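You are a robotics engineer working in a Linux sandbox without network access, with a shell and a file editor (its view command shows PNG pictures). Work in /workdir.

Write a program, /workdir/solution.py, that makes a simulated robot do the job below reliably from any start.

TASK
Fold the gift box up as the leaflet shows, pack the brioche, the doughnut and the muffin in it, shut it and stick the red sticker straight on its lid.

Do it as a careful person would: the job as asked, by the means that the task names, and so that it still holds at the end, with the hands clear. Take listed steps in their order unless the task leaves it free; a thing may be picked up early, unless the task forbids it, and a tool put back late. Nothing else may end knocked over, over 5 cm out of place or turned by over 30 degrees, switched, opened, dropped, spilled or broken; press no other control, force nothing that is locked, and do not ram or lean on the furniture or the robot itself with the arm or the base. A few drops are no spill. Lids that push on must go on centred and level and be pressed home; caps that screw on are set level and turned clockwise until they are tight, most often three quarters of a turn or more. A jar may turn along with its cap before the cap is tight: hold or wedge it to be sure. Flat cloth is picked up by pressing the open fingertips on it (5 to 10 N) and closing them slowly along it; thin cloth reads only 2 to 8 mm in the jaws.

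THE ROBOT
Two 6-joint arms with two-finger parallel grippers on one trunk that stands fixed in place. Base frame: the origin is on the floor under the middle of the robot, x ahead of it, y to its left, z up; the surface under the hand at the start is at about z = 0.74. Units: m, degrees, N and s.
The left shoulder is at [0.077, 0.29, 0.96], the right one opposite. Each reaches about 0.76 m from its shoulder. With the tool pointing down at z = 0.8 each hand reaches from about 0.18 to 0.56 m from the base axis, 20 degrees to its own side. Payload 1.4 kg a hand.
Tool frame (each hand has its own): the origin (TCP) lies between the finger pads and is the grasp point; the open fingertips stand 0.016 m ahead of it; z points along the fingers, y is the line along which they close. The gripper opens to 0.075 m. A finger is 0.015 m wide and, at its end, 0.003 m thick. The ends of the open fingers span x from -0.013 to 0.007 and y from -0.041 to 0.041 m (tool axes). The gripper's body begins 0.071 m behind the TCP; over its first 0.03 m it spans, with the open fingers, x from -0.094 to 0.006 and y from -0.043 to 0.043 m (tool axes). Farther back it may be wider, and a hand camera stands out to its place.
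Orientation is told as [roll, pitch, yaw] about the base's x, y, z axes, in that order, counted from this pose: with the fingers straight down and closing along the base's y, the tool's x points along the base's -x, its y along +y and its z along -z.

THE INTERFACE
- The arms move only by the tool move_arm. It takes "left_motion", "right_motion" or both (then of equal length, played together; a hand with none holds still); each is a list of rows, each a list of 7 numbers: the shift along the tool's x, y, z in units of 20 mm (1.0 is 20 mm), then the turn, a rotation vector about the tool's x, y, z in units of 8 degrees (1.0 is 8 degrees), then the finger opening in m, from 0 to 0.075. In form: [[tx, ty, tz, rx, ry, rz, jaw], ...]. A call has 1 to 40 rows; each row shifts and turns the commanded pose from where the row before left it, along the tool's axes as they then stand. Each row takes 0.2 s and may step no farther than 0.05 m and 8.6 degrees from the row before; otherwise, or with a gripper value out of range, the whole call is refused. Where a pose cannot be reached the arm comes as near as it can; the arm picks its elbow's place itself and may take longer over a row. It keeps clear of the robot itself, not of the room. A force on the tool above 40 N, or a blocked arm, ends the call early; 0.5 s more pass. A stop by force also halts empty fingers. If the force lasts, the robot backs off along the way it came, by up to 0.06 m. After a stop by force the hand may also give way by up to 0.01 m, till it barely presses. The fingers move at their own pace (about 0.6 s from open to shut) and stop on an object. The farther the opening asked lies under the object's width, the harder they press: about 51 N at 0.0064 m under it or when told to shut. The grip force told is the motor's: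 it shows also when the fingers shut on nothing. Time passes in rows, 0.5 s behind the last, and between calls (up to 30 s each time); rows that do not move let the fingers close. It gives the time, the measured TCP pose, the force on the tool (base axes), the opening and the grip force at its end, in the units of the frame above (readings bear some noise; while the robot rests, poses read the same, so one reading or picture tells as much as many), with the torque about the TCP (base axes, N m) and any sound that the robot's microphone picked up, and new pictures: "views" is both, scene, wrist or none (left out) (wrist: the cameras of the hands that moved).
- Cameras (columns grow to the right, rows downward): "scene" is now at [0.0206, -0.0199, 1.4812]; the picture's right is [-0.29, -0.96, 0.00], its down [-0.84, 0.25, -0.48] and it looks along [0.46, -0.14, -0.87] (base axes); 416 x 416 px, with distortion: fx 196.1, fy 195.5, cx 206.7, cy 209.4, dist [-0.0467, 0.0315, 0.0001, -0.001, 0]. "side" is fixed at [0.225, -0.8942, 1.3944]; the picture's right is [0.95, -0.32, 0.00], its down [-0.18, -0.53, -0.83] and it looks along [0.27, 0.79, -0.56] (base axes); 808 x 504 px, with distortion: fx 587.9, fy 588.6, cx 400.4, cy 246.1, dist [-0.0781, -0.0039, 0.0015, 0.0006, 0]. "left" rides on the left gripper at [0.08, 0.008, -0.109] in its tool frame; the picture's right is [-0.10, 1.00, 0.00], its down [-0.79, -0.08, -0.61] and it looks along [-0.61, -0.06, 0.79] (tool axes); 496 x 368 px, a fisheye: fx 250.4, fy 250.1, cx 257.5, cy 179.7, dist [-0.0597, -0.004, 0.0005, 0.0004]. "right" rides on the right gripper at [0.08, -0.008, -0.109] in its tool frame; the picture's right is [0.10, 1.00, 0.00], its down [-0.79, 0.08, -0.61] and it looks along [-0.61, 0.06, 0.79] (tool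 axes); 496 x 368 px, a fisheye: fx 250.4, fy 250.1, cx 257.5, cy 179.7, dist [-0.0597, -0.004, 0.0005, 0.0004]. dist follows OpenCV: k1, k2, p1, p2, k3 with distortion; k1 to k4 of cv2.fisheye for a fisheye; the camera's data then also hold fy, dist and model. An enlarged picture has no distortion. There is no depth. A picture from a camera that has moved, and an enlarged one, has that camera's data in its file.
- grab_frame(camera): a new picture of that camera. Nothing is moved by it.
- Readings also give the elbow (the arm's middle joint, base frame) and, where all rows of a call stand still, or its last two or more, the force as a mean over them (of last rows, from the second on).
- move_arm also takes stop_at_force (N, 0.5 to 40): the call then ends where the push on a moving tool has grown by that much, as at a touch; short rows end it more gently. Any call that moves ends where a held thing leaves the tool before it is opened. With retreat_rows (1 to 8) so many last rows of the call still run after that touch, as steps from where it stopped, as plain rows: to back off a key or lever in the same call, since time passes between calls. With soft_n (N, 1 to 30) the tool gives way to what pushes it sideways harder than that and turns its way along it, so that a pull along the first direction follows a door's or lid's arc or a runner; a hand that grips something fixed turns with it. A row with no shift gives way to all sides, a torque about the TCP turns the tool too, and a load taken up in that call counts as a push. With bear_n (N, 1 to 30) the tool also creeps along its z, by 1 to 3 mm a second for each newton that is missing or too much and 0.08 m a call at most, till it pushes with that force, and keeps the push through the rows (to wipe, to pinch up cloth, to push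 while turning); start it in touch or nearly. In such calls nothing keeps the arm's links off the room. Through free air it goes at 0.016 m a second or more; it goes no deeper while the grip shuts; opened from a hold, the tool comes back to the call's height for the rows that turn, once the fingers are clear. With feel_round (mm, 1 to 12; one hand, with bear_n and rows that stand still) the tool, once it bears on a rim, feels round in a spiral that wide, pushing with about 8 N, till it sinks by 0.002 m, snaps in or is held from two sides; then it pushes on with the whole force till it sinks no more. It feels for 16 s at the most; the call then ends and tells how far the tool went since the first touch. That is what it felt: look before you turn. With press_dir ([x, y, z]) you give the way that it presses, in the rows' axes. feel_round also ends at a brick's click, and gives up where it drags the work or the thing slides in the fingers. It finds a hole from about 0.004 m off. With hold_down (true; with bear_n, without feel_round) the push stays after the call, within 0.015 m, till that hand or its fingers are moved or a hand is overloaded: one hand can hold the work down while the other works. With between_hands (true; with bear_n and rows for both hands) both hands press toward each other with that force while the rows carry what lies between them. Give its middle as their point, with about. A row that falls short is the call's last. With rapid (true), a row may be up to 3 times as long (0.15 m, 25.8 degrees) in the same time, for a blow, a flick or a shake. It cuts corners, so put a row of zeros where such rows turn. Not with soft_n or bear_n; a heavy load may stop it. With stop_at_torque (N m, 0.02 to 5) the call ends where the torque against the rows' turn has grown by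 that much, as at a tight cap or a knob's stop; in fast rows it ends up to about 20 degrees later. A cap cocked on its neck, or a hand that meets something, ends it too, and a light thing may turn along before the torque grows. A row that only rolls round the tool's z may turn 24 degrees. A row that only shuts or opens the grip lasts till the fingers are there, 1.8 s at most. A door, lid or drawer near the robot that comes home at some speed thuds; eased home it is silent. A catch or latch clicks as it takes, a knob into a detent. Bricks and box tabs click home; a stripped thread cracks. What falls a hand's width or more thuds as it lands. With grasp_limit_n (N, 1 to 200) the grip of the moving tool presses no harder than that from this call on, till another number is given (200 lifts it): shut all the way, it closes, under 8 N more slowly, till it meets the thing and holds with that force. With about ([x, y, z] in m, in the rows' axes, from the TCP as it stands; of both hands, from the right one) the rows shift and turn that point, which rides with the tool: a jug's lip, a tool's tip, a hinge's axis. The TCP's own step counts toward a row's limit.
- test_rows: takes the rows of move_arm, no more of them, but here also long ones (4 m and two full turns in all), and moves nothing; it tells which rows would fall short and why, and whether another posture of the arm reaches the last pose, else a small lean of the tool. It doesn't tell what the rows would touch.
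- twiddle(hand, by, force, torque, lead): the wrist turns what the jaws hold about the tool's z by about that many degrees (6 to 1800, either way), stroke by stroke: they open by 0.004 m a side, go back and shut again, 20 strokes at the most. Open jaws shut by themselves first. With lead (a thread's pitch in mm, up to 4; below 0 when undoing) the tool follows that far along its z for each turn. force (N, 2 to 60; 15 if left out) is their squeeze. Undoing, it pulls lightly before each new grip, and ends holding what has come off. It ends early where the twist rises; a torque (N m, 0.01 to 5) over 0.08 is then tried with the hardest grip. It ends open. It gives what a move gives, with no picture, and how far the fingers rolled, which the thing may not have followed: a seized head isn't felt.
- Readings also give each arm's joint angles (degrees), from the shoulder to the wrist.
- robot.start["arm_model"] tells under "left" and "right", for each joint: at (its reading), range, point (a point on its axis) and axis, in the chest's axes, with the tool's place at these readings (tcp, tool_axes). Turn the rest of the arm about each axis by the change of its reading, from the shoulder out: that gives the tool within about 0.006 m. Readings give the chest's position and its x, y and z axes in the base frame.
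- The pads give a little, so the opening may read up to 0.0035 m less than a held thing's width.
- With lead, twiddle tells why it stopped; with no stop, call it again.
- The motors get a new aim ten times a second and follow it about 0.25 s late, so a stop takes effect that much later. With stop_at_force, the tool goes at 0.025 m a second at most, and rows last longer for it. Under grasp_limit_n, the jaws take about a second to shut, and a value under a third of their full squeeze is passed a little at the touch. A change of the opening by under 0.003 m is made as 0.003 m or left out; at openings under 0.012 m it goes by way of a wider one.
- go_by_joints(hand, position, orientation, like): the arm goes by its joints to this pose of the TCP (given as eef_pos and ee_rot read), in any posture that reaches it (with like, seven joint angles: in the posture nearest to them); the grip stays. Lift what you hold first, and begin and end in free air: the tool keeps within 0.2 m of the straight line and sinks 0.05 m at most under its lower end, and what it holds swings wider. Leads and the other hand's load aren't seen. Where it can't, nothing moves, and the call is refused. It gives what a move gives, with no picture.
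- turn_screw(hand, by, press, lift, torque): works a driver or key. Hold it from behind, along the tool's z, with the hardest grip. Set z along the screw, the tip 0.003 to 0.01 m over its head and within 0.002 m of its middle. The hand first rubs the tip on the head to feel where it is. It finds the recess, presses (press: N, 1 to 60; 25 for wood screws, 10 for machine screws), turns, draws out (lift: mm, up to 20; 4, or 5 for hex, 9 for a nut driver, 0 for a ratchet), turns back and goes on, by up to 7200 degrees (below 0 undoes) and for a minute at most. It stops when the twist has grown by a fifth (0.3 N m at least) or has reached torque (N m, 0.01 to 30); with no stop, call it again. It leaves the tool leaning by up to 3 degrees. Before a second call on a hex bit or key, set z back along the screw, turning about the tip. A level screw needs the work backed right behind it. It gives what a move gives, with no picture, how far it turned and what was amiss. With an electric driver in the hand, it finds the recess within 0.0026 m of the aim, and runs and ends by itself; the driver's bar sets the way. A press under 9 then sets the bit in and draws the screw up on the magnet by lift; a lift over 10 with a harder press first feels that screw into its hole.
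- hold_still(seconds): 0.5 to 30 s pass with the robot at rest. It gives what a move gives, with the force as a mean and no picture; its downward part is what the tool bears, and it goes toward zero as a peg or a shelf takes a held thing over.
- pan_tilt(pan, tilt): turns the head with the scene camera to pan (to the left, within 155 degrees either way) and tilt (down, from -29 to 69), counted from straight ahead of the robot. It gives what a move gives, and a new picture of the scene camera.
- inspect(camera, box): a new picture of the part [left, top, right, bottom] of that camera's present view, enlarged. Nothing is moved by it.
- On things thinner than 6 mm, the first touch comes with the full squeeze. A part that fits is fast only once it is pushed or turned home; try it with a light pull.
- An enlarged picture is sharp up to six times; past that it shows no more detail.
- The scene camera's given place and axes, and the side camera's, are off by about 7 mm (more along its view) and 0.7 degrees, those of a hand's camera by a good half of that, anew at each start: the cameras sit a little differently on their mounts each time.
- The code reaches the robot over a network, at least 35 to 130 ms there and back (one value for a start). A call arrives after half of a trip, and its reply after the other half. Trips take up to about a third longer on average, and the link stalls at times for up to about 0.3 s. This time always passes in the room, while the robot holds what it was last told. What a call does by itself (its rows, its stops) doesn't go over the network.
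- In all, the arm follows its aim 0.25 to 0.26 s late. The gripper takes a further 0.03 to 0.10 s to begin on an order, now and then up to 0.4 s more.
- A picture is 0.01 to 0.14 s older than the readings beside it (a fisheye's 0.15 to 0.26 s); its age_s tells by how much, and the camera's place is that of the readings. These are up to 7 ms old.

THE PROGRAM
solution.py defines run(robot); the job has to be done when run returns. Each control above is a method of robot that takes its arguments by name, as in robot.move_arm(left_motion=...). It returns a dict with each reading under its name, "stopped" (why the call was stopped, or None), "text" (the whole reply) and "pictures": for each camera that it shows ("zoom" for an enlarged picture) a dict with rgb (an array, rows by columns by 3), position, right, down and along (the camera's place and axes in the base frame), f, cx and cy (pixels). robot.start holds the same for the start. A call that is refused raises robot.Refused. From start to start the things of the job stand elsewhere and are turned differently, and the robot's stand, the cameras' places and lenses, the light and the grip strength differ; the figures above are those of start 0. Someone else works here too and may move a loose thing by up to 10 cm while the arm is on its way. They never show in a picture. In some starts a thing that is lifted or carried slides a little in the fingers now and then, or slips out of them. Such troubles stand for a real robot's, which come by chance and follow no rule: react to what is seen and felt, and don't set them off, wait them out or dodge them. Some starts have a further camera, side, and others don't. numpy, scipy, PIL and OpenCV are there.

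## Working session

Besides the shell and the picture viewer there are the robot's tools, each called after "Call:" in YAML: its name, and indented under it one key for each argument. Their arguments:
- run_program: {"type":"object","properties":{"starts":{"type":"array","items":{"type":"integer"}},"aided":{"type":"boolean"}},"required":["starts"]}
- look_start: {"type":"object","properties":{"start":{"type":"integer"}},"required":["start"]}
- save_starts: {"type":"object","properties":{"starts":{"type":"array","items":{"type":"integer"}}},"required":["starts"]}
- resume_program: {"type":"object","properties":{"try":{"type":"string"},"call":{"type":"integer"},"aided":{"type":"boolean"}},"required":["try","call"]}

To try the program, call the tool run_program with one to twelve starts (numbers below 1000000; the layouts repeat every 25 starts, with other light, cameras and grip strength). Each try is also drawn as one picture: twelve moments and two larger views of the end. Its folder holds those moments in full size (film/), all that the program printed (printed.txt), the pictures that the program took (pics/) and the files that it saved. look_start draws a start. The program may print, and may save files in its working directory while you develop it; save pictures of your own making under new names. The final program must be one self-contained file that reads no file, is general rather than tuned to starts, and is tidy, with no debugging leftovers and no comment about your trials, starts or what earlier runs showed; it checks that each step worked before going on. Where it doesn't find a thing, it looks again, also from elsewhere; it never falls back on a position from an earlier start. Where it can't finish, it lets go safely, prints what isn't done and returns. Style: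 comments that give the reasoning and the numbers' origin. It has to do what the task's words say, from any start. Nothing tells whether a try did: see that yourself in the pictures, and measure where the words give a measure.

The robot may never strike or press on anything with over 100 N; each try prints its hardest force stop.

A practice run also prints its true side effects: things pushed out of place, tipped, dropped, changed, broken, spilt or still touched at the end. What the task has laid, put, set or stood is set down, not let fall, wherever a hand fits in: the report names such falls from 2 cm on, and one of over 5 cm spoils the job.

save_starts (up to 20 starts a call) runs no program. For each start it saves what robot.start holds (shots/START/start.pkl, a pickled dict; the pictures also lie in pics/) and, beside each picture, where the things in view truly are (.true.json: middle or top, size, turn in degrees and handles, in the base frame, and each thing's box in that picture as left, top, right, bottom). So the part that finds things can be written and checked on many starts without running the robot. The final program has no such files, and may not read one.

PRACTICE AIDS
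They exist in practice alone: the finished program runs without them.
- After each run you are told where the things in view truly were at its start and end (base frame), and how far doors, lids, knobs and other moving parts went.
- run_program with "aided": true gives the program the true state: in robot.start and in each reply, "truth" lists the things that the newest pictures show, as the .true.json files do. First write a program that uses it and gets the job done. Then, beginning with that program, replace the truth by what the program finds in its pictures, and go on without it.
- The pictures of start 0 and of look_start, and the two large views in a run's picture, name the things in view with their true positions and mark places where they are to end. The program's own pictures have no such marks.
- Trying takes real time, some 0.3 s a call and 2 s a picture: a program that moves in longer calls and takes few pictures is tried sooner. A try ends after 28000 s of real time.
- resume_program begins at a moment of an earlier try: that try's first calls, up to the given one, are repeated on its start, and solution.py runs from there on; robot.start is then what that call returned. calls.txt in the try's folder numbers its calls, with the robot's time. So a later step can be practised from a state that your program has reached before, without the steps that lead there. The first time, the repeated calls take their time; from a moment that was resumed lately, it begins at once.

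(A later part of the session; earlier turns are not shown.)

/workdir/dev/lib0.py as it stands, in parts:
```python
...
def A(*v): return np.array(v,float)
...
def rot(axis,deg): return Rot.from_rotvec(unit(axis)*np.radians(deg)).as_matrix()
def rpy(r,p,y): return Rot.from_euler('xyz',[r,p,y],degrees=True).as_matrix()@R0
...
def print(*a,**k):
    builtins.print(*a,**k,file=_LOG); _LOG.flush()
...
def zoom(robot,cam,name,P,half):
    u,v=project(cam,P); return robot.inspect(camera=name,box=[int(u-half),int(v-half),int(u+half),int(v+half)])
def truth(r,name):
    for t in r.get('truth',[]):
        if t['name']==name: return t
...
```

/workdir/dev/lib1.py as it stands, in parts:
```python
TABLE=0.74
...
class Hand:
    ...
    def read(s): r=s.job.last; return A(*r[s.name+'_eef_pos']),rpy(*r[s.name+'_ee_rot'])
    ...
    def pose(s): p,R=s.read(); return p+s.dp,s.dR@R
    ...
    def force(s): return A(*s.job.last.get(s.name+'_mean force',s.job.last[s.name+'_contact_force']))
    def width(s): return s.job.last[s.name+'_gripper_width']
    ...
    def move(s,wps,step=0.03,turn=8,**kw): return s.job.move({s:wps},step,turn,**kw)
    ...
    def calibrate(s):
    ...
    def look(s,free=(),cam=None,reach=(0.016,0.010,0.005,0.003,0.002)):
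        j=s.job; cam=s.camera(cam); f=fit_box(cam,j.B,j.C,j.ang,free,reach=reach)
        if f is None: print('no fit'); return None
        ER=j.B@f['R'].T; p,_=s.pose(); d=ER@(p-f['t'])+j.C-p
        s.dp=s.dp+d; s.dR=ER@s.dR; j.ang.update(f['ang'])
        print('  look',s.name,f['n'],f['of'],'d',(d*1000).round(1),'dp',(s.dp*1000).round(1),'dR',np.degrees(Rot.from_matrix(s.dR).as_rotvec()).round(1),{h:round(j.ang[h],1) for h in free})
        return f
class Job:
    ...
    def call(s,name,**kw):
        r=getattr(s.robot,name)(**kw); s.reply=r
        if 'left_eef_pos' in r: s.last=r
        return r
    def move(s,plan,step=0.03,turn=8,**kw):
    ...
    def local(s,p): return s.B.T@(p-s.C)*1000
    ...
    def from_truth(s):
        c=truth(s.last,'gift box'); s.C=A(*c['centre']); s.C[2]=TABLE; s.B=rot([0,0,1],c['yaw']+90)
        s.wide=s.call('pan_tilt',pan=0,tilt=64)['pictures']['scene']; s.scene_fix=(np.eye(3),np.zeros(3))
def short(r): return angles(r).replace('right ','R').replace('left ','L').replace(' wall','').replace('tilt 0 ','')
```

```bash
cd /workdir; python3 - <<'EOF'
import glob
from PIL import Image
fs=sorted(glob.glob('runs/020_start21/pics/*zoom.png'))[2:]
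sel=[fs[0],fs[1],fs[10],fs[11],fs[12]]+[sorted(glob.glob('runs/017_start21/pics/*zoom.png'))[k] for k in(3,4,5)]
ims=[]
for k,f in enumerate(sel):
    im=Image.open(f); print(f,im.size)
    c=(160,275) if k<5 else (72,235)
    ims.append(im.crop((c[0]-50,c[1]-50,c[0]+50,c[1]+50)).resize((400,400),Image.BICUBIC).point(lambda v:min(255,int(255*(v/255)**0.6))))
M=Image.new('RGB',(1600,800))
for k,i in enumerate(ims): M.paste(i,(k%4*400,k//4*400))
M.save('dev/m.png')
EOF
```

```text
runs/020_start21/pics/018_zoom.png (496, 496)
runs/020_start21/pics/020_zoom.png (496, 496)
runs/020_start21/pics/060_zoom.png (496, 496)
runs/020_start21/pics/062_zoom.png (496, 496)
runs/020_start21/pics/064_zoom.png (496, 496)
runs/017_start21/pics/035_zoom.png (496, 496)
runs/017_start21/pics/037_zoom.png (496, 496)
runs/017_start21/pics/042_zoom.png (496, 496)
```

View /workdir/dev/m.png

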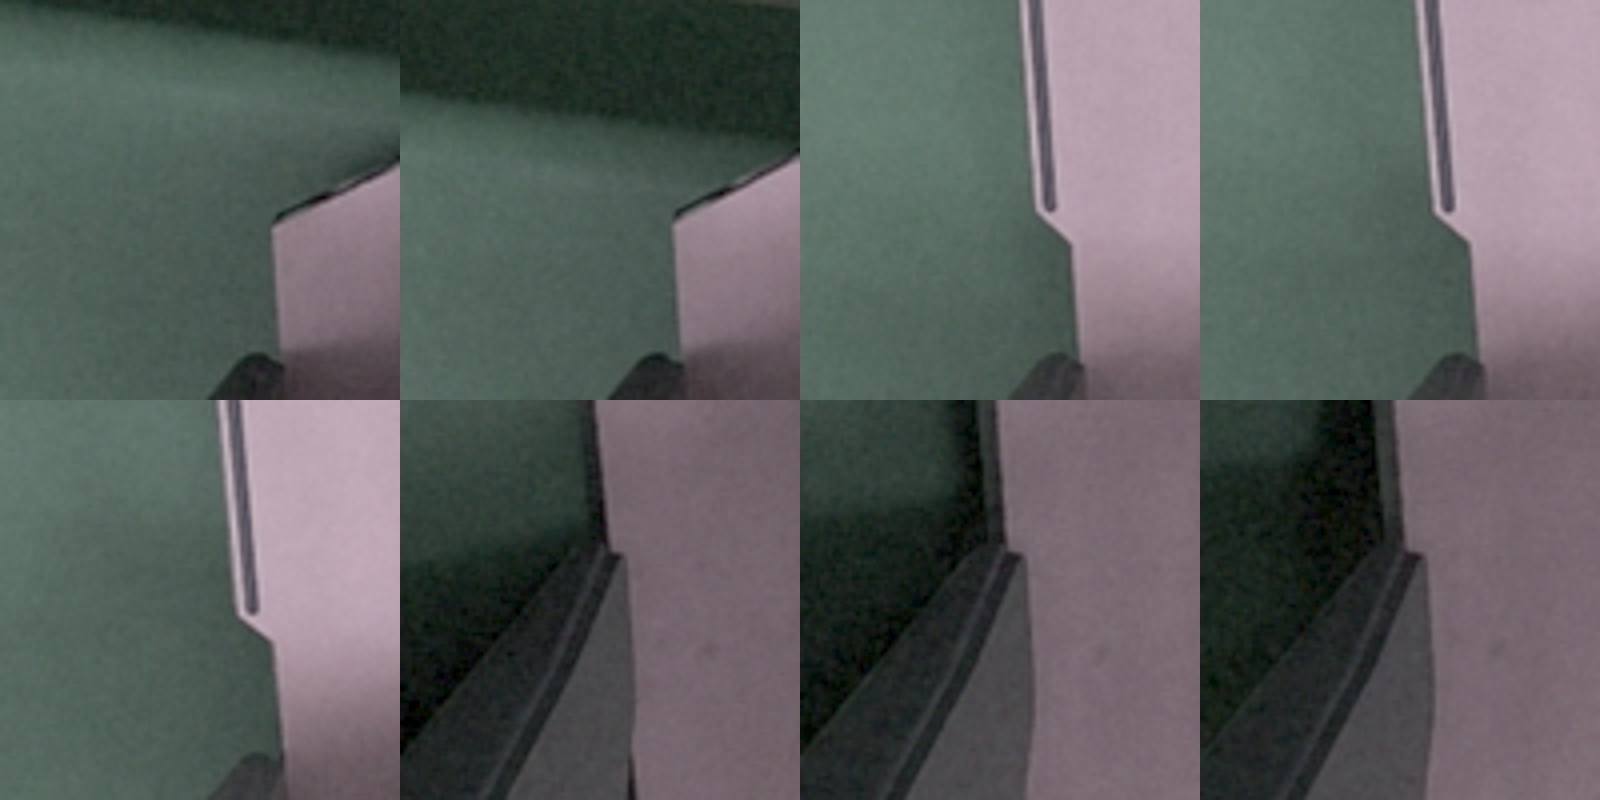

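```bash
cd /workdir; cat >> dev/lib1.py <<'EOF'
def ang(j,name):
    key={'fear':'front ear','bear':'back ear','inner':'inner wall','outer':'outer wall','top':'wall top','wing':'lid wing'}
    n='gift box '+({'L':'left ','R':'right '}[name[-1]]+key[name[:-1]] if name[-1] in'LR' else {'front':'front wall','back':'back wall','lid':'lid','tuck':'tuck flap'}[name])
    t=truth(j.reply,n); return t['now'] if t else None
def retruth(j):
    c=truth(j.last,'gift box'); j.C=A(*c['centre']); j.C[2]=TABLE; j.B=rot([0,0,1],c['yaw']+90)
def begin(robot):
    j=Job(robot); j.from_truth(); W=j.W; L,R=j.L,j.R
    j.move({L:[(W(0,200,130),j.B@rpy(0,0,0),0.075)],R:[(W(-10,-15,110),j.B@rpy(0,0,0),0.075)]}); R.calibrate(); R.look()
    j.move({R:[(W(0,-200,130),j.B@rpy(0,0,0),0.075)],L:[(W(-10,15,110),j.B@rpy(0,0,0),0.075)]}); L.calibrate(); L.look()
    return j,W,L,R
EOF
cat > dev/e13.py <<'EOF'
def run(robot):
    j,W,L,R=begin(robot)
    def st(tag,pic=False):
        if pic: j.call('inspect',camera='right',box=[200-22,150-22,200+22,150+22])
        o=[]
        for h in(L,R):
            p,Rm=h.pose(); o+=[j.local(p+Rm@A(0,h.sg*h.width()/2,0.016)).round(0),h.force().round(0)]
        print(tag,*o,short(j.last)[33:])
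    def both(pts,step=0.02,**kw):
        def tip(h,u,v,w,tilt): Rr=j.B@rpy(-h.sg*tilt,0,0); return (W(u,h.sg*v,w)-Rr@A(0,h.sg*0.0375,0.016),Rr,0.075)
        return j.move({h:[tip(h,*p) for p in pts] for h in(L,R)},step,**kw)
    def squeeze(u,hinge,Lh,t,pre,name):
        retruth(j); e=hinge+Lh; print('TRIAL',name,t,pre)
        both([(u,e+10,60,t)],0.03); both([(u,e+10,15,t)]); L.look(); R.look()
        both([(u,e+8,-3,t),(u,e-pre,-3,t)],0.008); st('push',1)
        for w in(10,18,26,34):
            both([(u,e-pre,w,t)],0.008); st(w,w==18)
        ok=min(ang(j,name+'L') or 0,ang(j,name+'R') or 0)>15
        def arc(a): r=Lh-14; return (u,hinge+r*np.cos(np.radians(a)),r*np.sin(np.radians(a)),25)
        a0=70
        if ok:
          for top in(80,110,140,170):
            both([arc(a) for a in range(a0,top+1,10)]); st(('to',top)); a0=20
            both([arc(a) for a in range(top,a0-1,-10)]); st('  back'); j.call('hold_still',seconds=3); st('  3s')
        both([(u,e+10,15,t),(u,e+10,110,t)]); st('away')
        return ok
    for u,hinge,Lh,name in((72,113.5,48.5,'bear'),(-72,113.5,48.5,'fear'),(0,176.4,55.4,'inner')):
        for t in((40,30,20) if name=='bear' else (30,20,40)):
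            if squeeze(u,hinge,Lh,t,40,name): break
    j.call('hold_still',seconds=30); st('30s')
EOF
cat dev/lib0.py dev/boxmodel.py dev/lib1.py dev/e13.py > solution.py
```

```text
(no output)
```

Call:
run_program:
  starts: [21]
  aided: true

```text
start 21: the program ran to its end; ended at 209 s after 118 calls; force stops 0; side effects: none; picture: runs/021_start21/film.png
truly, at the start (base frame, m): gift box middle [0.389, -0.005, 0.741], turned -88.0 degrees; brioche middle [0.395, 0.295, 0.757]; gift box inside top [0.393, -0.005, 0.742], turned -88.0 degrees; doughnut middle [0.486, 0.296, 0.758]; muffin middle [0.575, 0.292, 0.758]; red sticker middle [0.529, -0.349, 0.815], turned -90.0 degrees; gift box left front ear middle [0.306, 0.129, 0.741], turned to -0.0 degrees (shut 90.0, open 0.0); gift box left wall top middle [0.383, 0.169, 0.741], turned to 0.0 degrees (shut 90.0, open 0.0); gift box left inner wall middle [0.383, 0.199, 0.741], turned to 0.0 degrees (shut 90.0, open 0.0); gift box left outer wall middle [0.384, 0.139, 0.741], turned to 0.0 degrees (shut 90.0, open 0.0); gift box left back ear middle [0.463, 0.133, 0.741], turned to 0.0 degrees (shut 90.0, open 0.0); gift box front wall middle [0.309, -0.007, 0.741], turned to -0.0 degrees (shut 90.0, open 0.0); cocoa bun packet middle [0.455, -0.64, 0.819], turned -90.0 degrees; gift box right inner wall middle [0.394, -0.209, 0.741], turned to 0.0 degrees (shut 90.0, open 0.0); green label clip middle [0.36, -0.695, 0.777], turned -90.0 degrees; gift box back wall middle [0.469, -0.003, 0.741], turned to -0.0 degrees (shut 90.0, open 0.0)
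truly, at the end (base frame, m): gift box middle [0.375, -0.014, 0.741], turned -90.0 degrees; brioche middle [0.395, 0.295, 0.757]; gift box inside top [0.379, -0.014, 0.742], turned -90.0 degrees; doughnut middle [0.486, 0.296, 0.758]; muffin middle [0.575, 0.292, 0.758]; red sticker middle [0.529, -0.349, 0.815], turned -90.0 degrees; gift box right inner wall middle [0.375, -0.198, 0.795], turned to 11.6 degrees (shut 90.0, open 0.0); gift box left inner wall middle [0.376, 0.184, 0.77], turned to 11.1 degrees (shut 90.0, open 0.0); gift box right wall top middle [0.375, -0.18, 0.771], turned to 11.1 degrees (shut 90.0, open 0.0); gift box left wall top middle [0.376, 0.159, 0.754], turned to 8.6 degrees (shut 90.0, open 0.0); gift box right outer wall middle [0.375, -0.154, 0.755], turned to 30.7 degrees (shut 90.0, open 0.0); gift box left outer wall middle [0.376, 0.129, 0.747], turned to 12.9 degrees (shut 90.0, open 0.0); gift box right front ear middle [0.297, -0.149, 0.745], turned to 10.6 degrees (shut 90.0, open 0.0); gift box right back ear middle [0.453, -0.149, 0.747], turned to 15.8 degrees (shut 90.0, open 0.0); gift box left front ear middle [0.298, 0.122, 0.745], turned to 10.3 degrees (shut 90.0, open 0.0); gift box left back ear middle [0.454, 0.121, 0.748], turned to 17.0 degrees (shut 90.0, open 0.0)
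truly, parts that move: gift box left front ear turns from 90 (shut) to 0 (open) degrees: -0 at the start, -0.1 to 35.3 on the way, 10.3 at the end; gift box left wall top turns from 90 (shut) to 0 (open) degrees: 0 at the start, 0 to 22.6 on the way, 8.6 at the end; gift box left inner wall turns from 90 (shut) to 0 (open) degrees: 0 at the start, 0 to 26.1 on the way, 11.1 at the end; gift box left outer wall turns from 90 (shut) to 0 (open) degrees: 0 at the start, -0.1 to 28.1 on the way, 12.9 at the end; gift box left back ear turns from 90 (shut) to 0 (open) degrees: 0 at the start, 0 to 51.3 on the way, 17 at the end; gift box front wall turns from 90 (shut) to 0 (open) degrees: -0 at the start, -1.1 to -0 on the way, -0.3 at the end; gift box right inner wall turns from 90 (shut) to 0 (open) degrees: 0 at the start, 0 to 27.8 on the way, 11.6 at the end; gift box back wall turns from 90 (shut) to 0 (open) degrees: -0 at the start, -0 to -0 on the way, 0 at the end
```

```bash
cd /workdir; d=$(ls -d runs/* | tail -1); cat $d/log.txt | grep -v look | cut -c1-200
```

```text
right mount [ 1.2  2.1 -3. ] [ 0.12  0.   -0.21]
left mount [-6.4 -1.2  5. ] [-0.11  0.    0.2 ]
TRIAL bear 40 40
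push [ 73. 157.   2.] [-2. 11.  9.] [  76. -156.    1.] [ -2. -10.   8.] 
10 [ 73. 157.   3.] [0. 8. 4.] [  76. -156.    3.] [ 2. -8.  2.] 
18 [ 73. 157.   4.] [0. 7. 1.] [  76. -156.    6.] [ 2. -8.  1.] Rback ear=2.5
26 [ 74. 156.  12.] [0. 8. 1.] [  76. -155.   15.] [ 0. -7.  1.] Lback ear=8.9 Rback ear=14.8
34 [ 73. 153.  22.] [-0.  7.  2.] [  76. -151.   25.] [ 0. -7.  2.] Lback ear=21.9 Rback ear=26.5
('to', 80) [ 73. 138.  40.] [-3.  4.  4.] [  77. -140.   38.] [ 0. -4.  4.] Rback ear=47.4 Lback ear=51.3
  back [ 74. 156.  15.] [-0.  0.  1.] [  76. -156.   16.] [ 1. -2.  0.] Lback ear=14.5 Rback ear=15.6
  3s [ 74. 156.  15.] [0. 1. 1.] [  76. -156.   16.] [ 0. -2.  1.] Lback ear=14.3 Rback ear=15.4
('to', 110) [ 75. 106.  34.] [-0.  0.  0.] [  73. -105.   34.] [-0. -1. -0.] Lback ear=16.7 Rback ear=15.5
  back [ 75. 145.  16.] [-0.  0.  0.] [  73. -144.   15.] [ 0.  0. -0.] Lback ear=16.7 Rback ear=15.5
  3s [ 74. 145.  16.] [ 0. -0.  0.] [  73. -144.   15.] [-0.  0.  0.] Lback ear=16.7 Rback ear=15.5
('to', 140) [72. 88. 24.] [-0.  1. -0.] [ 71. -87.  24.] [-2. -1.  0.] Lback ear=16.7 Rback ear=15.5
  back [ 74. 145.  16.] [ 0. -1. -1.] [  74. -145.   16.] [-0.  0.  1.] Lback ear=16.7 Rback ear=15.5
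  3s [ 74. 145.  15.] [ 0. -0.  0.] [  74. -145.   16.] [-0.  0.  0.] Lback ear=16.7 Rback ear=15.5
('to', 170) [72. 81.  8.] [-1.  1. -0.] [ 72. -78.   9.] [-0.  1.  0.] Lback ear=16.7 Rback ear=15.5
  back [ 73. 145.  15.] [1. 0. 0.] [  74. -144.   15.] [1. 0. 1.] Lback ear=16.7 Rback ear=15.5
  3s [ 73. 145.  15.] [ 0. -0.  0.] [  74. -144.   14.] [ 0. -0.  0.] Lback ear=16.7 Rback ear=15.5
away [ 70. 174. 106.] [-0. -0. -0.] [  70. -173.  105.] [ 2. -1. -0.] Rback ear=15.7 Lback ear=16.9
TRIAL fear 30 40
push [-69. 162.   2.] [-1. 12. 14.] [ -72. -154.    1.] [ 0. -9. 16.] Lback ear=16.9
10 [-73. 160.   3.] [0. 8. 0.] [ -76. -156.    3.] [ 1. -6.  0.] Rfront ear=0.8 Lback ear=16.9
18 [-76. 160.   4.] [ 1.  8. -1.] [ -79. -156.    6.] [-0. -8. -0.] Rfront ear=4.9 Lback ear=16.9
26 [-78. 139.  17.] [0. 0. 1.] [ -79. -136.   20.] [-1.  1.  0.] Lback ear=16.9
34 [-72. 125.  31.] [ 2.  0. -1.] [ -72. -125.   30.] [-1. -1. -0.] Lback ear=16.9
away [-73. 173. 108.] [-0. -0.  0.] [ -74. -172.  106.] [-0. -0. -1.] Lback ear=16.9 Rback ear=15.7
TRIAL fear 20 40
push [-73. 159.   1.] [1. 8. 8.] [ -73. -156.    0.] [-0. -9.  7.] Lback ear=16.9
10 [-79. 159.   2.] [-0.  7. -0.] [ -79. -157.    2.] [ 1. -6. -1.] Lback ear=16.9
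18 [-81. 160.   9.] [-0.  6. -1.] [ -81. -156.   10.] [ 0. -6.  0.] Lfront ear=8.7 Rfront ear=10.9 Lback ear=16.9
26 [-72. 129.  25.] [-1.  1. -0.] [ -79. -132.   23.] [ 1. -0. -1.] Lback ear=16.9
34 [-71. 126.  32.] [-0.  1.  0.] [ -73. -125.   31.] [ 0. -0. -1.] Lback ear=16.9
away [-72. 173. 109.] [ 1.  1. -1.] [ -74. -174.  108.] [ 0. -0. -1.] Lback ear=16.9 Rback ear=15.7
TRIAL fear 40 40
push [-74. 161.   2.] [ 0. 21. 26.] [ -67. -152.    2.] [  1. -16.  21.] back ear=15.7
10 [-74. 162.   3.] [ 1. 15. 12.] [ -67. -152.    3.] [  2. -10.   5.] ront=-1.1 Rback ear=15.7
18 [-75. 159.   4.] [0. 9. 2.] [ -70. -154.    4.] [  2. -10.  -1.] ront=-1.0 Rback ear=15.7
26 [-77. 158.  11.] [1. 9. 0.] [ -72. -155.   11.] [ 1. -9.  1.] Lfront ear=7.7 Rfront ear=9.1 Rback ear=15.7
34 [-77. 156.  20.] [0. 8. 2.] [ -72. -152.   20.] [ 0. -7.  2.] Lfront ear=18.3 Rfront ear=19.7 front=-0.7 Rback ear=15.7
('to', 80) [-78. 147.  31.] [-0.  7.  4.] [ -72. -145.   31.] [ 1. -7.  5.] Lfront ear=35.3 Rfront ear=35.7 Rback ear=15.7
  back [-71. 145.  15.] [-0.  0.  0.] [ -72. -146.   14.] [1. 0. 1.] Rfront ear=13.8 Lfront ear=14.0 Rback ear=15.7
  3s [-71. 145.  15.] [ 0. -0.  0.] [ -72. -147.   12.] [-0.  0.  0.] Rfront ear=12.1 Lfront ear=14.0 Rback ear=15.7
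('to', 110) [-72. 102.  33.] [ 0.  0. -0.] [ -74. -103.   33.] [ 0.  0. -0.] Rfront ear=12.1 Lfront ear=14.0 Lback ear=16.9
  back [-70. 145.  14.] [ 0. -0.  1.] [ -71. -146.   12.] [-0. -0. -0.] Rfront ear=11.2 Lfront ear=14.0 Rback ear=15.7
  3s [-70. 145.  14.] [ 0. -0.  0.] [ -71. -146.   12.] [0. 0. 0.] Rfront ear=11.1 Lfront ear=14.0 Rback ear=15.7
('to', 140) [-72.  87.  25.] [-1.  1.  0.] [-74. -89.  23.] [-0. -0.  0.] Rfront ear=11.1 Lfront ear=14.0
  back [-71. 145.  14.] [-0. -1.  0.] [ -71. -145.   13.] [0. 1. 2.] Rfront ear=11.1 Lfront ear=14.0 Rback ear=15.7
  3s [-71. 145.  14.] [-0. -0.  0.] [ -71. -146.   13.] [-0. -0.  0.] Rfront ear=11.1 Lfront ear=14.0 Rback ear=15.7
('to', 170) [-72.  80.   8.] [-1.  0.  0.] [-74. -81.   6.] [-0. -0.  0.] Rfront ear=11.1 Lfront ear=14.0
  back [-71. 144.  14.] [-0. -1. -0.] [ -70. -145.   13.] [0. 0. 0.] Lfront ear=14.0 Rfront ear=11.1 Rback ear=15.7
  3s [-70. 145.  14.] [ 0. -0.  0.] [ -70. -145.   13.] [ 0. -0.  0.] Lfront ear=14.0 Rfront ear=11.1 Rback ear=15.7
away [-72. 172. 108.] [ 0.  0. -1.] [ -74. -172.  107.] [ 1.  0. -0.] Lfront ear=10.2 Rfront ear=10.4 Rback ear=15.7 Lback ear=16.9
TRIAL inner 30 40
push [  5. 226.   2.] [-0. 10. 10.] [   4. -226.    1.] [  1. -11.  11.] Lback ear=16.9 Rback ear=15.7 Rfront ear=10.5 Lfront ear=10.2
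10 [  4. 226.   3.] [0. 9. 0.] [   3. -226.    2.] [ 2. -9. -0.] Lback ear=16.9 Rback ear=15.7 Rfront ear=10.5 Lfront ear=10.2
18 [  1. 226.   9.] [ 2.  7. -0.] [   2. -226.   11.] [ 1. -8.  0.] Linner=3.1 Rinner=4.2 Lwall top=2.8 Rwall top=3.7 Lback ear=16.9 Rback ear=15.7 Lfront ear=10.2 Rfront ear=10.5
26 [  0. 199.  22.] [2. 1. 1.] [  -2. -197.   21.] [ 0.  0. -0.] Lwall top=0.7 Linner=0.8 Lback ear=16.9 Rfront ear=10.5 Rback ear=15.7 Lfront ear=10.2
34 [ -1. 197.  31.] [-1.  1. -1.] [  -1. -195.   31.] [-1. -0.  0.] Lwall top=0.7 Linner=0.8 Lback ear=16.9 Rback ear=15.7 Rfront ear=10.5 Lfront ear=10.2
away [ -2. 243. 109.] [-0. -0. -1.] [  -2. -243.  109.] [-0.  1. -1.] Linner=0.8 Lwall top=0.7 Lback ear=16.9 Rback ear=15.7 Lfront ear=10.2 Rfront ear=10.5
TRIAL inner 20 40
push [  3. 222.   2.] [1. 8. 3.] [   1. -230.    1.] [  1. -10.   6.] Lback ear=16.9 Rback ear=15.7 Rfront ear=10.5 Lfront ear=10.2
10 [ -4. 224.   4.] [ 0.  7. -0.] [  -6. -229.    2.] [-0. -8. -0.] tilt 1 Lback ear=16.9 Rback ear=15.7 Rfront ear=10.5 Lfront ear=10.2
18 [ -3. 223.  13.] [0. 6. 1.] [  -5. -228.   11.] [ 0. -5. -0.] inner=5.2 Linner=6.0 Rwall top=5.3 Lwall top=6.0 Lback ear=16.9 Rback ear=15.8 Rfront ear=10.5 Lfront ear=10.2
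26 [ -2. 221.  23.] [-2.  6.  1.] [  -5. -225.   21.] [ 1. -6. -0.] Rinner=10.4 Linner=11.5 Rwall top=10.1 Lwall top=11.0 Lback ear=16.9 Rback ear=15.8 Rfront ear=10.5 Lfront ear=10.2
34 [ -2. 219.  30.] [-0.  5.  2.] [  -5. -221.   30.] [ 0. -6.  1.] Linner=15.2 Rinner=16.4 Lwall top=15.4 Rwall top=15.3 Lback ear=16.9 Rback ear=15.8 Rfront ear=10.5 Lfront ear=10.2
('to', 80) [ -2. 193.  39.] [1. 2. 0.] [  -5. -194.   38.] [-1. -2.  0.] Rinner=27.8 Linner=23.4 Rwall top=25.8 Router=14.5 Lwall top=20.8 Louter=4.2 Rfront ear=10.5 Rback ear=15.8 Lback ear=16.9 Lfro
  back [  2. 215.  18.] [ 0.  0. -0.] [   1. -217.   16.] [-0. -0.  0.] tilt 1 Rinner=15.7 Linner=10.9 Rwall top=14.4 Lwall top=9.4 Router=6.5 Louter=3.0 Rfront ear=10.5 Rback ear=15.8 Lback ear=16.9 
  3s [  2. 216.  18.] [-0. -0.  0.] [   0. -217.   16.] [-0.  0.  0.] tilt 1 Rinner=15.7 Linner=10.7 Rwall top=14.3 Lwall top=9.2 Router=6.5 Louter=3.0 Rfront ear=10.5 Rback ear=15.8 Lback ear=16.9 Lf
('to', 110) [ -0. 171.  40.] [1. 1. 0.] [  -2. -171.   39.] [ 1. -2.  0.] Linner=26.1 Rinner=17.6 Rwall top=18.0 Lwall top=22.6 Router=32.2 Louter=18.5 Rfront ear=10.5 Lback ear=16.9 Rback ear=15.8 Lf
  back [  2. 215.  17.] [-1. -1.  0.] [   1. -216.   16.] [-2. -1.  1.] Rinner=12.2 Linner=11.0 Rwall top=11.0 Lwall top=8.6 Router=14.0 Louter=5.1 Rfront ear=10.5 Rback ear=15.8 Lback ear=16.9 Lfront
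  3s [  2. 215.  17.] [-0.  0.  0.] [   1. -216.   16.] [-0.  0.  0.] Rinner=12.1 Linner=11.0 Rwall top=10.9 Lwall top=8.6 Router=13.9 Louter=5.1 Rfront ear=10.5 Rback ear=15.8 Lback ear=17.0 Lfront e
('to', 140) [ -2. 154.  28.] [-0.  1.  0.] [  -3. -153.   28.] [-1. -2.  1.] Rwall top=12.5 Lwall top=17.4 Router=50.5 Louter=27.0 Linner=19.5 Rinner=11.7 Lfront ear=10.3 Rfront ear=10.6 Lback ear=17.
  back [  2. 215.  17.] [-1. -0.  1.] [   2. -216.   17.] [-1. -0.  1.] Rinner=11.4 Linner=11.1 Rwall top=10.2 Lwall top=8.6 Router=22.4 Louter=9.6 Rfront ear=10.6 Rback ear=15.8 Lfront ear=10.3 Lback
  3s [  2. 216.  17.] [-0. -0.  0.] [   1. -216.   17.] [0. 0. 0.] Rinner=11.4 Linner=11.1 Rwall top=10.2 Lwall top=8.6 Router=22.4 Louter=9.6 Rfront ear=10.6 Rback ear=15.8 Lfront ear=10.3 Lback ear=
('to', 170) [  1. 149.  11.] [-0.  6.  3.] [   2. -154.   15.] [-2. -6.  6.] Louter=28.1 Router=38.6 Lwall top=18.4 Rwall top=26.4 Rinner=26.6 Linner=18.9 Lfront ear=10.3 Rfront ear=10.6 Lback ear=17.
  back [  2. 215.  16.] [-1.  0.  0.] [   1. -216.   16.] [0. 1. 1.] Rinner=11.6 Linner=11.1 Rwall top=11.1 Lwall top=8.6 Router=30.7 Louter=12.9 Rfront ear=10.6 Lfront ear=10.3 Rback ear=15.8 Lback e
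  3s [  2. 215.  16.] [0. 0. 0.] [   1. -216.   16.] [0. 0. 0.] Rinner=11.6 Linner=11.1 Rwall top=11.1 Lwall top=8.6 Router=30.7 Louter=12.9 Rfront ear=10.6 Lfront ear=10.3 Rback ear=15.8 Lback ear=17
away [ -1. 241. 108.] [-1.  1. -0.] [  -2. -241.  108.] [ 1. -1. -1.] Rinner=11.6 Linner=11.1 Rwall top=11.1 Lwall top=8.6 Router=30.7 Louter=12.9 Rfront ear=10.6 Rback ear=15.8 Lfront ear=10.3 Lback 
30s [  0. 241. 109.] [ 0. -0. -0.] [  -1. -241.  108.] [ 0.  0. -0.] Rinner=11.6 Linner=11.1 Rwall top=11.1 Lwall top=8.6 Router=30.7 Louter=12.9 Rfront ear=10.6 Rback ear=15.8 Lfront ear=10.3 Lback e
```

```bash
cd /workdir; python3 - <<'EOF'
s=open('dev/e13.py').read()
a=s.index("        for w in(10,18"); 
s=s[:a]+'''        both([(u,e-pre,38,t)],0.008); st('up')
        ok=min(ang(j,name+'L') or 0,ang(j,name+'R') or 0)>15
        def arc(a): r=32; return (u,hinge+r*np.cos(np.radians(a)),r*np.sin(np.radians(a)),np.interp(a,[60,120],[40,20]))
        if ok:
          both([(u,e+10,20,t),(u,e+10,0,t)]); st('rest')
          for top,hold in((90,0),(90,20),(120,0),(150,0),(175,0),(175,20)):
            both([(u,e+10,0,t),(u,e-22,2,t),(u,hinge+12,22,t)],0.01); st('in')
            both([arc(a) for a in range(80,top+1,5)]); st(('to',top))
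            if hold: j.call('hold_still',seconds=hold); st('  held')
            both([arc(a) for a in range(top,69,-10)]+[(u,e+10,15,t)]); st('  back'); j.call('hold_still',seconds=5); st('  5s')
        both([(u,e+10,15,t),(u,e+10,110,t)]); st('away')
        return ok
    for t in(40,45,40):
        if squeeze(-72,113.5,48.5,t,40,'fear'): break
    j.call('hold_still',seconds=30); st('30s')
    j.call('hold_still',seconds=30); st('60s')
'''
open('dev/e14.py','w').write(s)
EOF
cat dev/lib0.py dev/boxmodel.py dev/lib1.py dev/e14.py > solution.py
```

```text
(no output)
```

Call:
run_program:
  starts: [21]
  aided: true

```text
start 21: the program ran to its end; ended at 200 s after 46 calls; force stops 1, the hardest at 40 N; side effects: none; picture: runs/022_start21/film.png
truly, at the start (base frame, m): gift box middle [0.389, -0.005, 0.741], turned -88.0 degrees; brioche middle [0.395, 0.295, 0.757]; gift box inside top [0.393, -0.005, 0.742], turned -88.0 degrees; doughnut middle [0.486, 0.296, 0.758]; muffin middle [0.575, 0.292, 0.758]; red sticker middle [0.529, -0.349, 0.815], turned -90.0 degrees; gift box left front ear middle [0.306, 0.129, 0.741], turned to -0.0 degrees (shut 90.0, open 0.0); gift box left wall top middle [0.383, 0.169, 0.741], turned to 0.0 degrees (shut 90.0, open 0.0); gift box left inner wall middle [0.383, 0.199, 0.741], turned to 0.0 degrees (shut 90.0, open 0.0); gift box left outer wall middle [0.384, 0.139, 0.741], turned to 0.0 degrees (shut 90.0, open 0.0); gift box left back ear middle [0.463, 0.133, 0.741], turned to 0.0 degrees (shut 90.0, open 0.0); gift box front wall middle [0.309, -0.007, 0.741], turned to -0.0 degrees (shut 90.0, open 0.0); cocoa bun packet middle [0.455, -0.64, 0.819], turned -90.0 degrees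; gift box right inner wall middle [0.394, -0.209, 0.741], turned to 0.0 degrees (shut 90.0, open 0.0); green label clip middle [0.36, -0.695, 0.777], turned -90.0 degrees; gift box back wall middle [0.469, -0.003, 0.741], turned to -0.0 degrees (shut 90.0, open 0.0)
truly, at the end (base frame, m): gift box middle [0.389, -0.009, 0.741], turned -90.0 degrees; brioche middle [0.395, 0.295, 0.757]; gift box inside top [0.393, -0.009, 0.742], turned -90.0 degrees; doughnut middle [0.486, 0.296, 0.758]; muffin middle [0.575, 0.292, 0.758]; red sticker middle [0.529, -0.349, 0.815], turned -90.0 degrees; gift box left front ear middle [0.312, 0.1, 0.763], turned to 103.8 degrees (shut 90.0, open 0.0); gift box right front ear middle [0.31, -0.116, 0.763], turned to 103.9 degrees (shut 90.0, open 0.0); gift box right outer wall middle [0.388, -0.153, 0.741], turned to 0.3 degrees (shut 90.0, open 0.0); gift box right wall top middle [0.388, -0.183, 0.741], turned to 0.1 degrees (shut 90.0, open 0.0); gift box left outer wall middle [0.39, 0.135, 0.741], turned to 0.0 degrees (shut 90.0, open 0.0); gift box left wall top middle [0.39, 0.166, 0.741], turned to 0.0 degrees (shut 90.0, open 0.0); gift box right inner wall middle [0.388, -0.213, 0.742], turned to 0.1 degrees (shut 90.0, open 0.0); gift box left inner wall middle [0.391, 0.195, 0.741], turned to -0.0 degrees (shut 90.0, open 0.0); gift box right back ear middle [0.467, -0.145, 0.741], turned to 1.0 degrees (shut 90.0, open 0.0); gift box front wall middle [0.309, -0.008, 0.741], turned to -0.0 degrees (shut 90.0, open 0.0)
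truly, parts that move: gift box left front ear turns from 90 (shut) to 0 (open) degrees: -0 at the start, -0 to 172 on the way, 103.8 at the end; gift box left wall top turns from 90 (shut) to 0 (open) degrees: 0 at the start, 0 to 0 on the way, 0 at the end; gift box left inner wall turns from 90 (shut) to 0 (open) degrees: 0 at the start, 0 to 0 on the way, -0 at the end; gift box left outer wall turns from 90 (shut) to 0 (open) degrees: 0 at the start, 0 to 0.1 on the way, 0 at the end; gift box left back ear turns from 90 (shut) to 0 (open) degrees: 0 at the start, 0 to 0.1 on the way, 0.1 at the end; gift box front wall turns from 90 (shut) to 0 (open) degrees: -0 at the start, -0 to -0 on the way, -0 at the end; gift box right inner wall turns from 90 (shut) to 0 (open) degrees: 0 at the start, 0 to 0.1 on the way, 0.1 at the end; gift box back wall turns from 90 (shut) to 0 (open) degrees: -0 at the start, -0 to -0 on the way, -0 at the end
```

```bash
cd /workdir; d=$(ls -d runs/* | tail -1); cat $d/log.txt | grep -v look | cut -c1-160
```

```text
right mount [ 1.2  2.1 -3. ] [ 0.12  0.   -0.21]
left mount [-6.4 -1.2  5. ] [-0.11  0.    0.2 ]
TRIAL fear 40 40
push [-75. 161.   2.] [-1. 20. 24.] [ -67. -152.    2.] [  0. -16.  18.] 
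up [-75. 155.  24.] [0. 8. 3.] [ -68. -149.   28.] [ 2. -7.  3.] Lfront ear=23.4 Rfront ear=29.9
rest [-70. 173.   2.] [-1.  0.  2.] [ -72. -172.    2.] [ 0. -2.  5.] Rfront ear=10.4 Lfront ear=6.6
in [-74. 130.  19.] [ 0.  1. -0.] [ -75. -127.   20.] [ 2.  0. -2.] ilt 5 Lfront ear=21.2 Rfront ear=32.4
('to', 90) [-74. 118.  30.] [-2.  1.  0.] [ -76. -117.   31.] [-1. -1.  0.] tilt 6 Lfront ear=43.1 Rfront ear=57.1
  back [-68. 172.  16.] [ 0. -0.  0.] [ -73. -171.   17.] [-0.  1.  0.] Rfront ear=26.6 Lfront ear=18.6
  5s [-68. 172.  16.] [-0. -0.  0.] [ -73. -171.   17.] [-0.  0.  0.] Rfront ear=26.6 Lfront ear=18.6
in [-73. 128.  19.] [ 0.  0. -0.] [ -76. -127.   19.] [-1. -0.  1.] tilt 1 Lfront ear=42.1 Rfront ear=48.5
('to', 90) [-74. 119.  30.] [-1.  2.  0.] [ -76. -118.   31.] [ 1. -2. -1.] tilt 2 Lfront ear=62.3 Rfront ear=63.3
  held [-73. 119.  30.] [-0.  1. -0.] [ -75. -117.   31.] [-0. -1. -0.] tilt 2 Rfront ear=66.3 Lfront ear=62.6
  back [-69. 171.  16.] [ 1. -1.  1.] [ -71. -171.   18.] [-1. -0.  1.] Rfront ear=37.3 Lfront ear=35.1
  5s [-69. 172.  16.] [ 0. -0.  0.] [ -71. -171.   18.] [-0.  0.  0.] Rfront ear=37.3 Lfront ear=35.1
in [-73. 128.  20.] [-0.  1. -1.] [ -75. -126.   21.] [ 0.  0. -1.] tilt 1 Lfront ear=46.2 Rfront ear=50.4
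('to', 120) [-73. 103.  27.] [-1.  1.  1.] [ -75. -102.   29.] [-1. -1.  1.] tilt 1 Lfront ear=91.6 Rfront ear=122.0
  back [-69. 171.  17.] [-1. -1.  0.] [ -72. -171.   17.] [-1.  0.  0.] Rfront ear=62.0 Lfront ear=45.9 Router=0.7 Rback ear=1.0
  5s [-69. 172.  17.] [-0. -0.  0.] [ -72. -171.   17.] [-0.  0.  0.] Rfront ear=62.0 Lfront ear=45.9 Router=0.7 Rback ear=1.0
  !! ['stopped in row 6 (left hand): the force on the tool passed its limit at 40 N (the readings are from after the stop); the commanded pose is now the measur
  STOP stopped in row 6 (left hand): the force on the tool passed its limit at 40 N (the readings are from after the stop); the commanded pose is now the measur
in [-70. 160.   3.] [-0.  1.  1.] [ -72. -155.    3.] [-0.  1. -1.] Rfront ear=62.0 Lfront ear=45.9 Router=0.7 Rback ear=1.0
('to', 150) [-74.  89.  18.] [-0.  1.  2.] [-73. -90.  17.] [-1. -1.  1.] Lfront ear=136.2 Rfront ear=152.2
  back [-70. 172.  16.] [0. 0. 1.] [ -70. -173.   15.] [ 1.  1. -1.] Rfront ear=79.0 Lfront ear=69.8 Rback ear=1.0
  5s [-70. 172.  16.] [-0. -0.  0.] [ -71. -173.   15.] [0. 0. 0.] Rfront ear=79.0 Lfront ear=69.8 Rback ear=1.0
in [-74. 127.  20.] [ 0.  1. -0.] [ -73. -127.   21.] [ 0.  0. -0.] Lfront ear=69.8 Rfront ear=79.0
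('to', 175) [-73.  84.   8.] [-0.  2.  3.] [-73. -85.   8.] [-1. -2.  3.] front ear=172.0 Rfront ear=172.0
  back [-70. 172.  16.] [-1. -0.  1.] [ -70. -173.   18.] [-1.  1.  1.] front ear=91.9 Lfront ear=91.1 Rback ear=1.0
  5s [-70. 172.  16.] [ 0. -0.  0.] [ -70. -173.   18.] [-0. -0.  0.] front ear=91.9 Lfront ear=91.1 Rback ear=1.0
in [-74. 126.  20.] [-1.  0. -2.] [ -73. -127.   21.] [-0.  0.  0.] front ear=91.1 Rfront ear=91.9 Rback ear=1.0
('to', 175) [-73.  83.   8.] [-2.  2.  4.] [-72. -84.   8.] [ 0. -1.  2.] Lfront ear=172.0 Rfront ear=172.0
  held [-73.  83.   8.] [-1.  2.  3.] [-72. -84.   8.] [-0. -2.  4.] front ear=172.0 Rfront ear=172.0
  back [-70. 171.  16.] [-1. -0.  1.] [ -69. -173.   16.] [-1.  1.  1.] Lfront ear=103.8 Rfront ear=103.9 Rback ear=1.0
  5s [-70. 171.  16.] [-0. -0.  0.] [ -69. -173.   16.] [-0.  0.  0.] Lfront ear=103.8 Rfront ear=103.9 Rback ear=1.0
away [-73. 173. 107.] [0. 1. 0.] [ -74. -174.  107.] [ 0. -0. -0.] Lfront ear=103.8 Rfront ear=103.9 Rback ear=1.0
30s [-72. 172. 107.] [ 0. -0. -0.] [ -73. -174.  107.] [ 0.  0. -0.] Lfront ear=103.8 Rfront ear=103.9 Rback ear=1.0
60s [-72. 172. 108.] [ 0. -0. -0.] [ -72. -174.  108.] [ 0. -0. -0.] Lfront ear=103.8 Rfront ear=103.9 Rback ear=1.0
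```

```bash
cd /workdir
python3 - <<'EOF'
s=open('dev/e14.py').read()
a=s.index("          both([(u,e+10,20,t),(u,e+10,0,t)])"); b=s.index("        both([(u,e+10,15,t),(u,e+10,110,t)])")
s=s[:a]+'''          both([(u,e+10,20,t),(u,e+10,2,t)]); st('rest')
          both([(u,e-22,5,t),(u,hinge+12,22,t)],0.01); st('in')
          for top,hold in((175,0),(175,10),(175,30),(175,60),(175,120)):
            both([arc(a) for a in range(80,top+1,5)]); st(('to',top,hold))
            for k in range(0,hold,30): j.call('hold_still',seconds=min(30,hold))
            both([arc(a) for a in range(top,69,-10)]); st('  back')
          both([(u,e,70,20)]); both([(u,hinge-45,70,20),(u,hinge-45,25,20)]); st('inside')
          for a in(80,45,10):
            both([(u,hinge+30*np.cos(np.radians(b))-4,30*np.sin(np.radians(b))+3,10) for b in range(130,a-1,-10)]); st(('rev',a))
            both([(u,hinge+30*np.cos(np.radians(b))-4,30*np.sin(np.radians(b))+3,10) for b in range(a,151,10)]); st('  back')
          both([(u,hinge-30,110,20)]); return True
'''+s[b:].replace("    j.call('hold_still',seconds=30); st('60s')\n","")
s=s.replace("both([(u,e+8,-3,t),(u,e-pre,-3,t)],0.008)","both([(u,e+6,-1,t),(u,e-4,-1,t),(u,e-pre,4,t)],0.008)")
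open('dev/e15.py','w').write(s)
EOF
cat dev/lib0.py dev/boxmodel.py dev/lib1.py dev/e15.py > solution.py
```

```text
(no output)
```

Call:
run_program:
  starts: [21]
  aided: true

```text
start 21: the program ran to its end; ended at 65 s after 34 calls; force stops 0; side effects: none; picture: runs/023_start21/film.png
truly, at the start (base frame, m): gift box middle [0.389, -0.005, 0.741], turned -88.0 degrees; brioche middle [0.395, 0.295, 0.757]; gift box inside top [0.393, -0.005, 0.742], turned -88.0 degrees; doughnut middle [0.486, 0.296, 0.758]; muffin middle [0.575, 0.292, 0.758]; red sticker middle [0.529, -0.349, 0.815], turned -90.0 degrees; gift box left front ear middle [0.306, 0.129, 0.741], turned to -0.0 degrees (shut 90.0, open 0.0); gift box left wall top middle [0.383, 0.169, 0.741], turned to 0.0 degrees (shut 90.0, open 0.0); gift box left inner wall middle [0.383, 0.199, 0.741], turned to 0.0 degrees (shut 90.0, open 0.0); gift box left outer wall middle [0.384, 0.139, 0.741], turned to 0.0 degrees (shut 90.0, open 0.0); gift box left back ear middle [0.463, 0.133, 0.741], turned to 0.0 degrees (shut 90.0, open 0.0); gift box front wall middle [0.309, -0.007, 0.741], turned to -0.0 degrees (shut 90.0, open 0.0); cocoa bun packet middle [0.455, -0.64, 0.819], turned -90.0 degrees; gift box right inner wall middle [0.394, -0.209, 0.741], turned to 0.0 degrees (shut 90.0, open 0.0); green label clip middle [0.36, -0.695, 0.777], turned -90.0 degrees; gift box back wall middle [0.469, -0.003, 0.741], turned to -0.0 degrees (shut 90.0, open 0.0)
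truly, at the end (base frame, m): gift box middle [0.38, 0.0, 0.741], turned -88.0 degrees; brioche middle [0.395, 0.295, 0.757]; gift box inside top [0.384, 0.0, 0.742], turned -88.0 degrees; doughnut middle [0.486, 0.296, 0.758]; muffin middle [0.575, 0.292, 0.758]; red sticker middle [0.529, -0.349, 0.815], turned -90.0 degrees; gift box right front ear middle [0.307, -0.14, 0.742], turned to 2.4 degrees (shut 90.0, open 0.0); gift box left front ear middle [0.296, 0.132, 0.741], turned to 0.1 degrees (shut 90.0, open 0.0); gift box left outer wall middle [0.374, 0.144, 0.741], turned to 0.0 degrees (shut 90.0, open 0.0); gift box right outer wall middle [0.386, -0.144, 0.741], turned to -0.0 degrees (shut 90.0, open 0.0); gift box left wall top middle [0.372, 0.174, 0.741], turned to 0.0 degrees (shut 90.0, open 0.0); gift box right wall top middle [0.387, -0.174, 0.741], turned to 0.0 degrees (shut 90.0, open 0.0); gift box left inner wall middle [0.371, 0.204, 0.741], turned to 0.0 degrees (shut 90.0, open 0.0); gift box right inner wall middle [0.389, -0.204, 0.741], turned to 0.0 degrees (shut 90.0, open 0.0); gift box left back ear middle [0.452, 0.139, 0.741], turned to 0.0 degrees (shut 90.0, open 0.0); gift box right back ear middle [0.464, -0.133, 0.741], turned to 0.0 degrees (shut 90.0, open 0.0)
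truly, parts that move: gift box left front ear turns from 90 (shut) to 0 (open) degrees: -0 at the start, -0.1 to 0.8 on the way, 0.1 at the end; gift box left wall top turns from 90 (shut) to 0 (open) degrees: 0 at the start, 0 to 0 on the way, 0 at the end; gift box left inner wall turns from 90 (shut) to 0 (open) degrees: 0 at the start, 0 to 0 on the way, 0 at the end; gift box left outer wall turns from 90 (shut) to 0 (open) degrees: 0 at the start, 0 to 0 on the way, 0 at the end; gift box left back ear turns from 90 (shut) to 0 (open) degrees: 0 at the start, 0 to 0 on the way, 0 at the end; gift box front wall turns from 90 (shut) to 0 (open) degrees: -0 at the start, -0 to -0 on the way, -0 at the end; gift box right inner wall turns from 90 (shut) to 0 (open) degrees: 0 at the start, 0 to 0 on the way, 0 at the end; gift box back wall turns from 90 (shut) to 0 (open) degrees: -0 at the start, -0 to -0 on the way, -0 at the end
```

```bash
cd /workdir; d=$(ls -d runs/* | tail -1); cat $d/log.txt | grep -v look | cut -c1-160
```

```text
right mount [ 1.3  2.2 -2.8] [ 0.12  0.   -0.21]
left mount [-6.4 -1.1  5. ] [-0.1   0.    0.18]
TRIAL fear 40 40
push [-74. 161.   2.] [-1. 18. 19.] [ -69. -153.    3.] [ -1. -13.  10.] 
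up [-73. 127.  33.] [0. 1. 1.] [ -75. -127.   33.] [ 0. -1. -0.] Lfront ear=0.8
away [-72. 174. 106.] [ 0.  0. -1.] [ -74. -172.  107.] [-1.  0. -1.] Lfront ear=0.8
TRIAL fear 45 40
push [-65. 161.   2.] [-2. 21. 21.] [ -70. -152.    2.] [  0. -16.  11.] front ear=0.7
up [-75. 130.  32.] [ 2.  0. -1.] [ -74. -128.   33.] [ 0. -1. -1.] 
away [-73. 174. 106.] [-0.  0. -1.] [ -74. -172.  107.] [-0. -0. -1.] 
TRIAL fear 40 40
push [-68. 160.   2.] [-0. 19. 18.] [ -72. -155.    3.] [ -0. -14.  12.] front ear=0.8
up [-74. 134.  30.] [-1.  1. -1.] [ -78. -129.   31.] [-1. -1. -1.] nt ear=2.4
away [-74. 174. 107.] [ 2. -0. -1.] [ -75. -172.  106.] [-1.  1. -1.] nt ear=2.4
30s [-73. 174. 108.] [ 0. -0. -0.] [ -74. -172.  107.] [ 0.  0. -0.] nt ear=2.4
```

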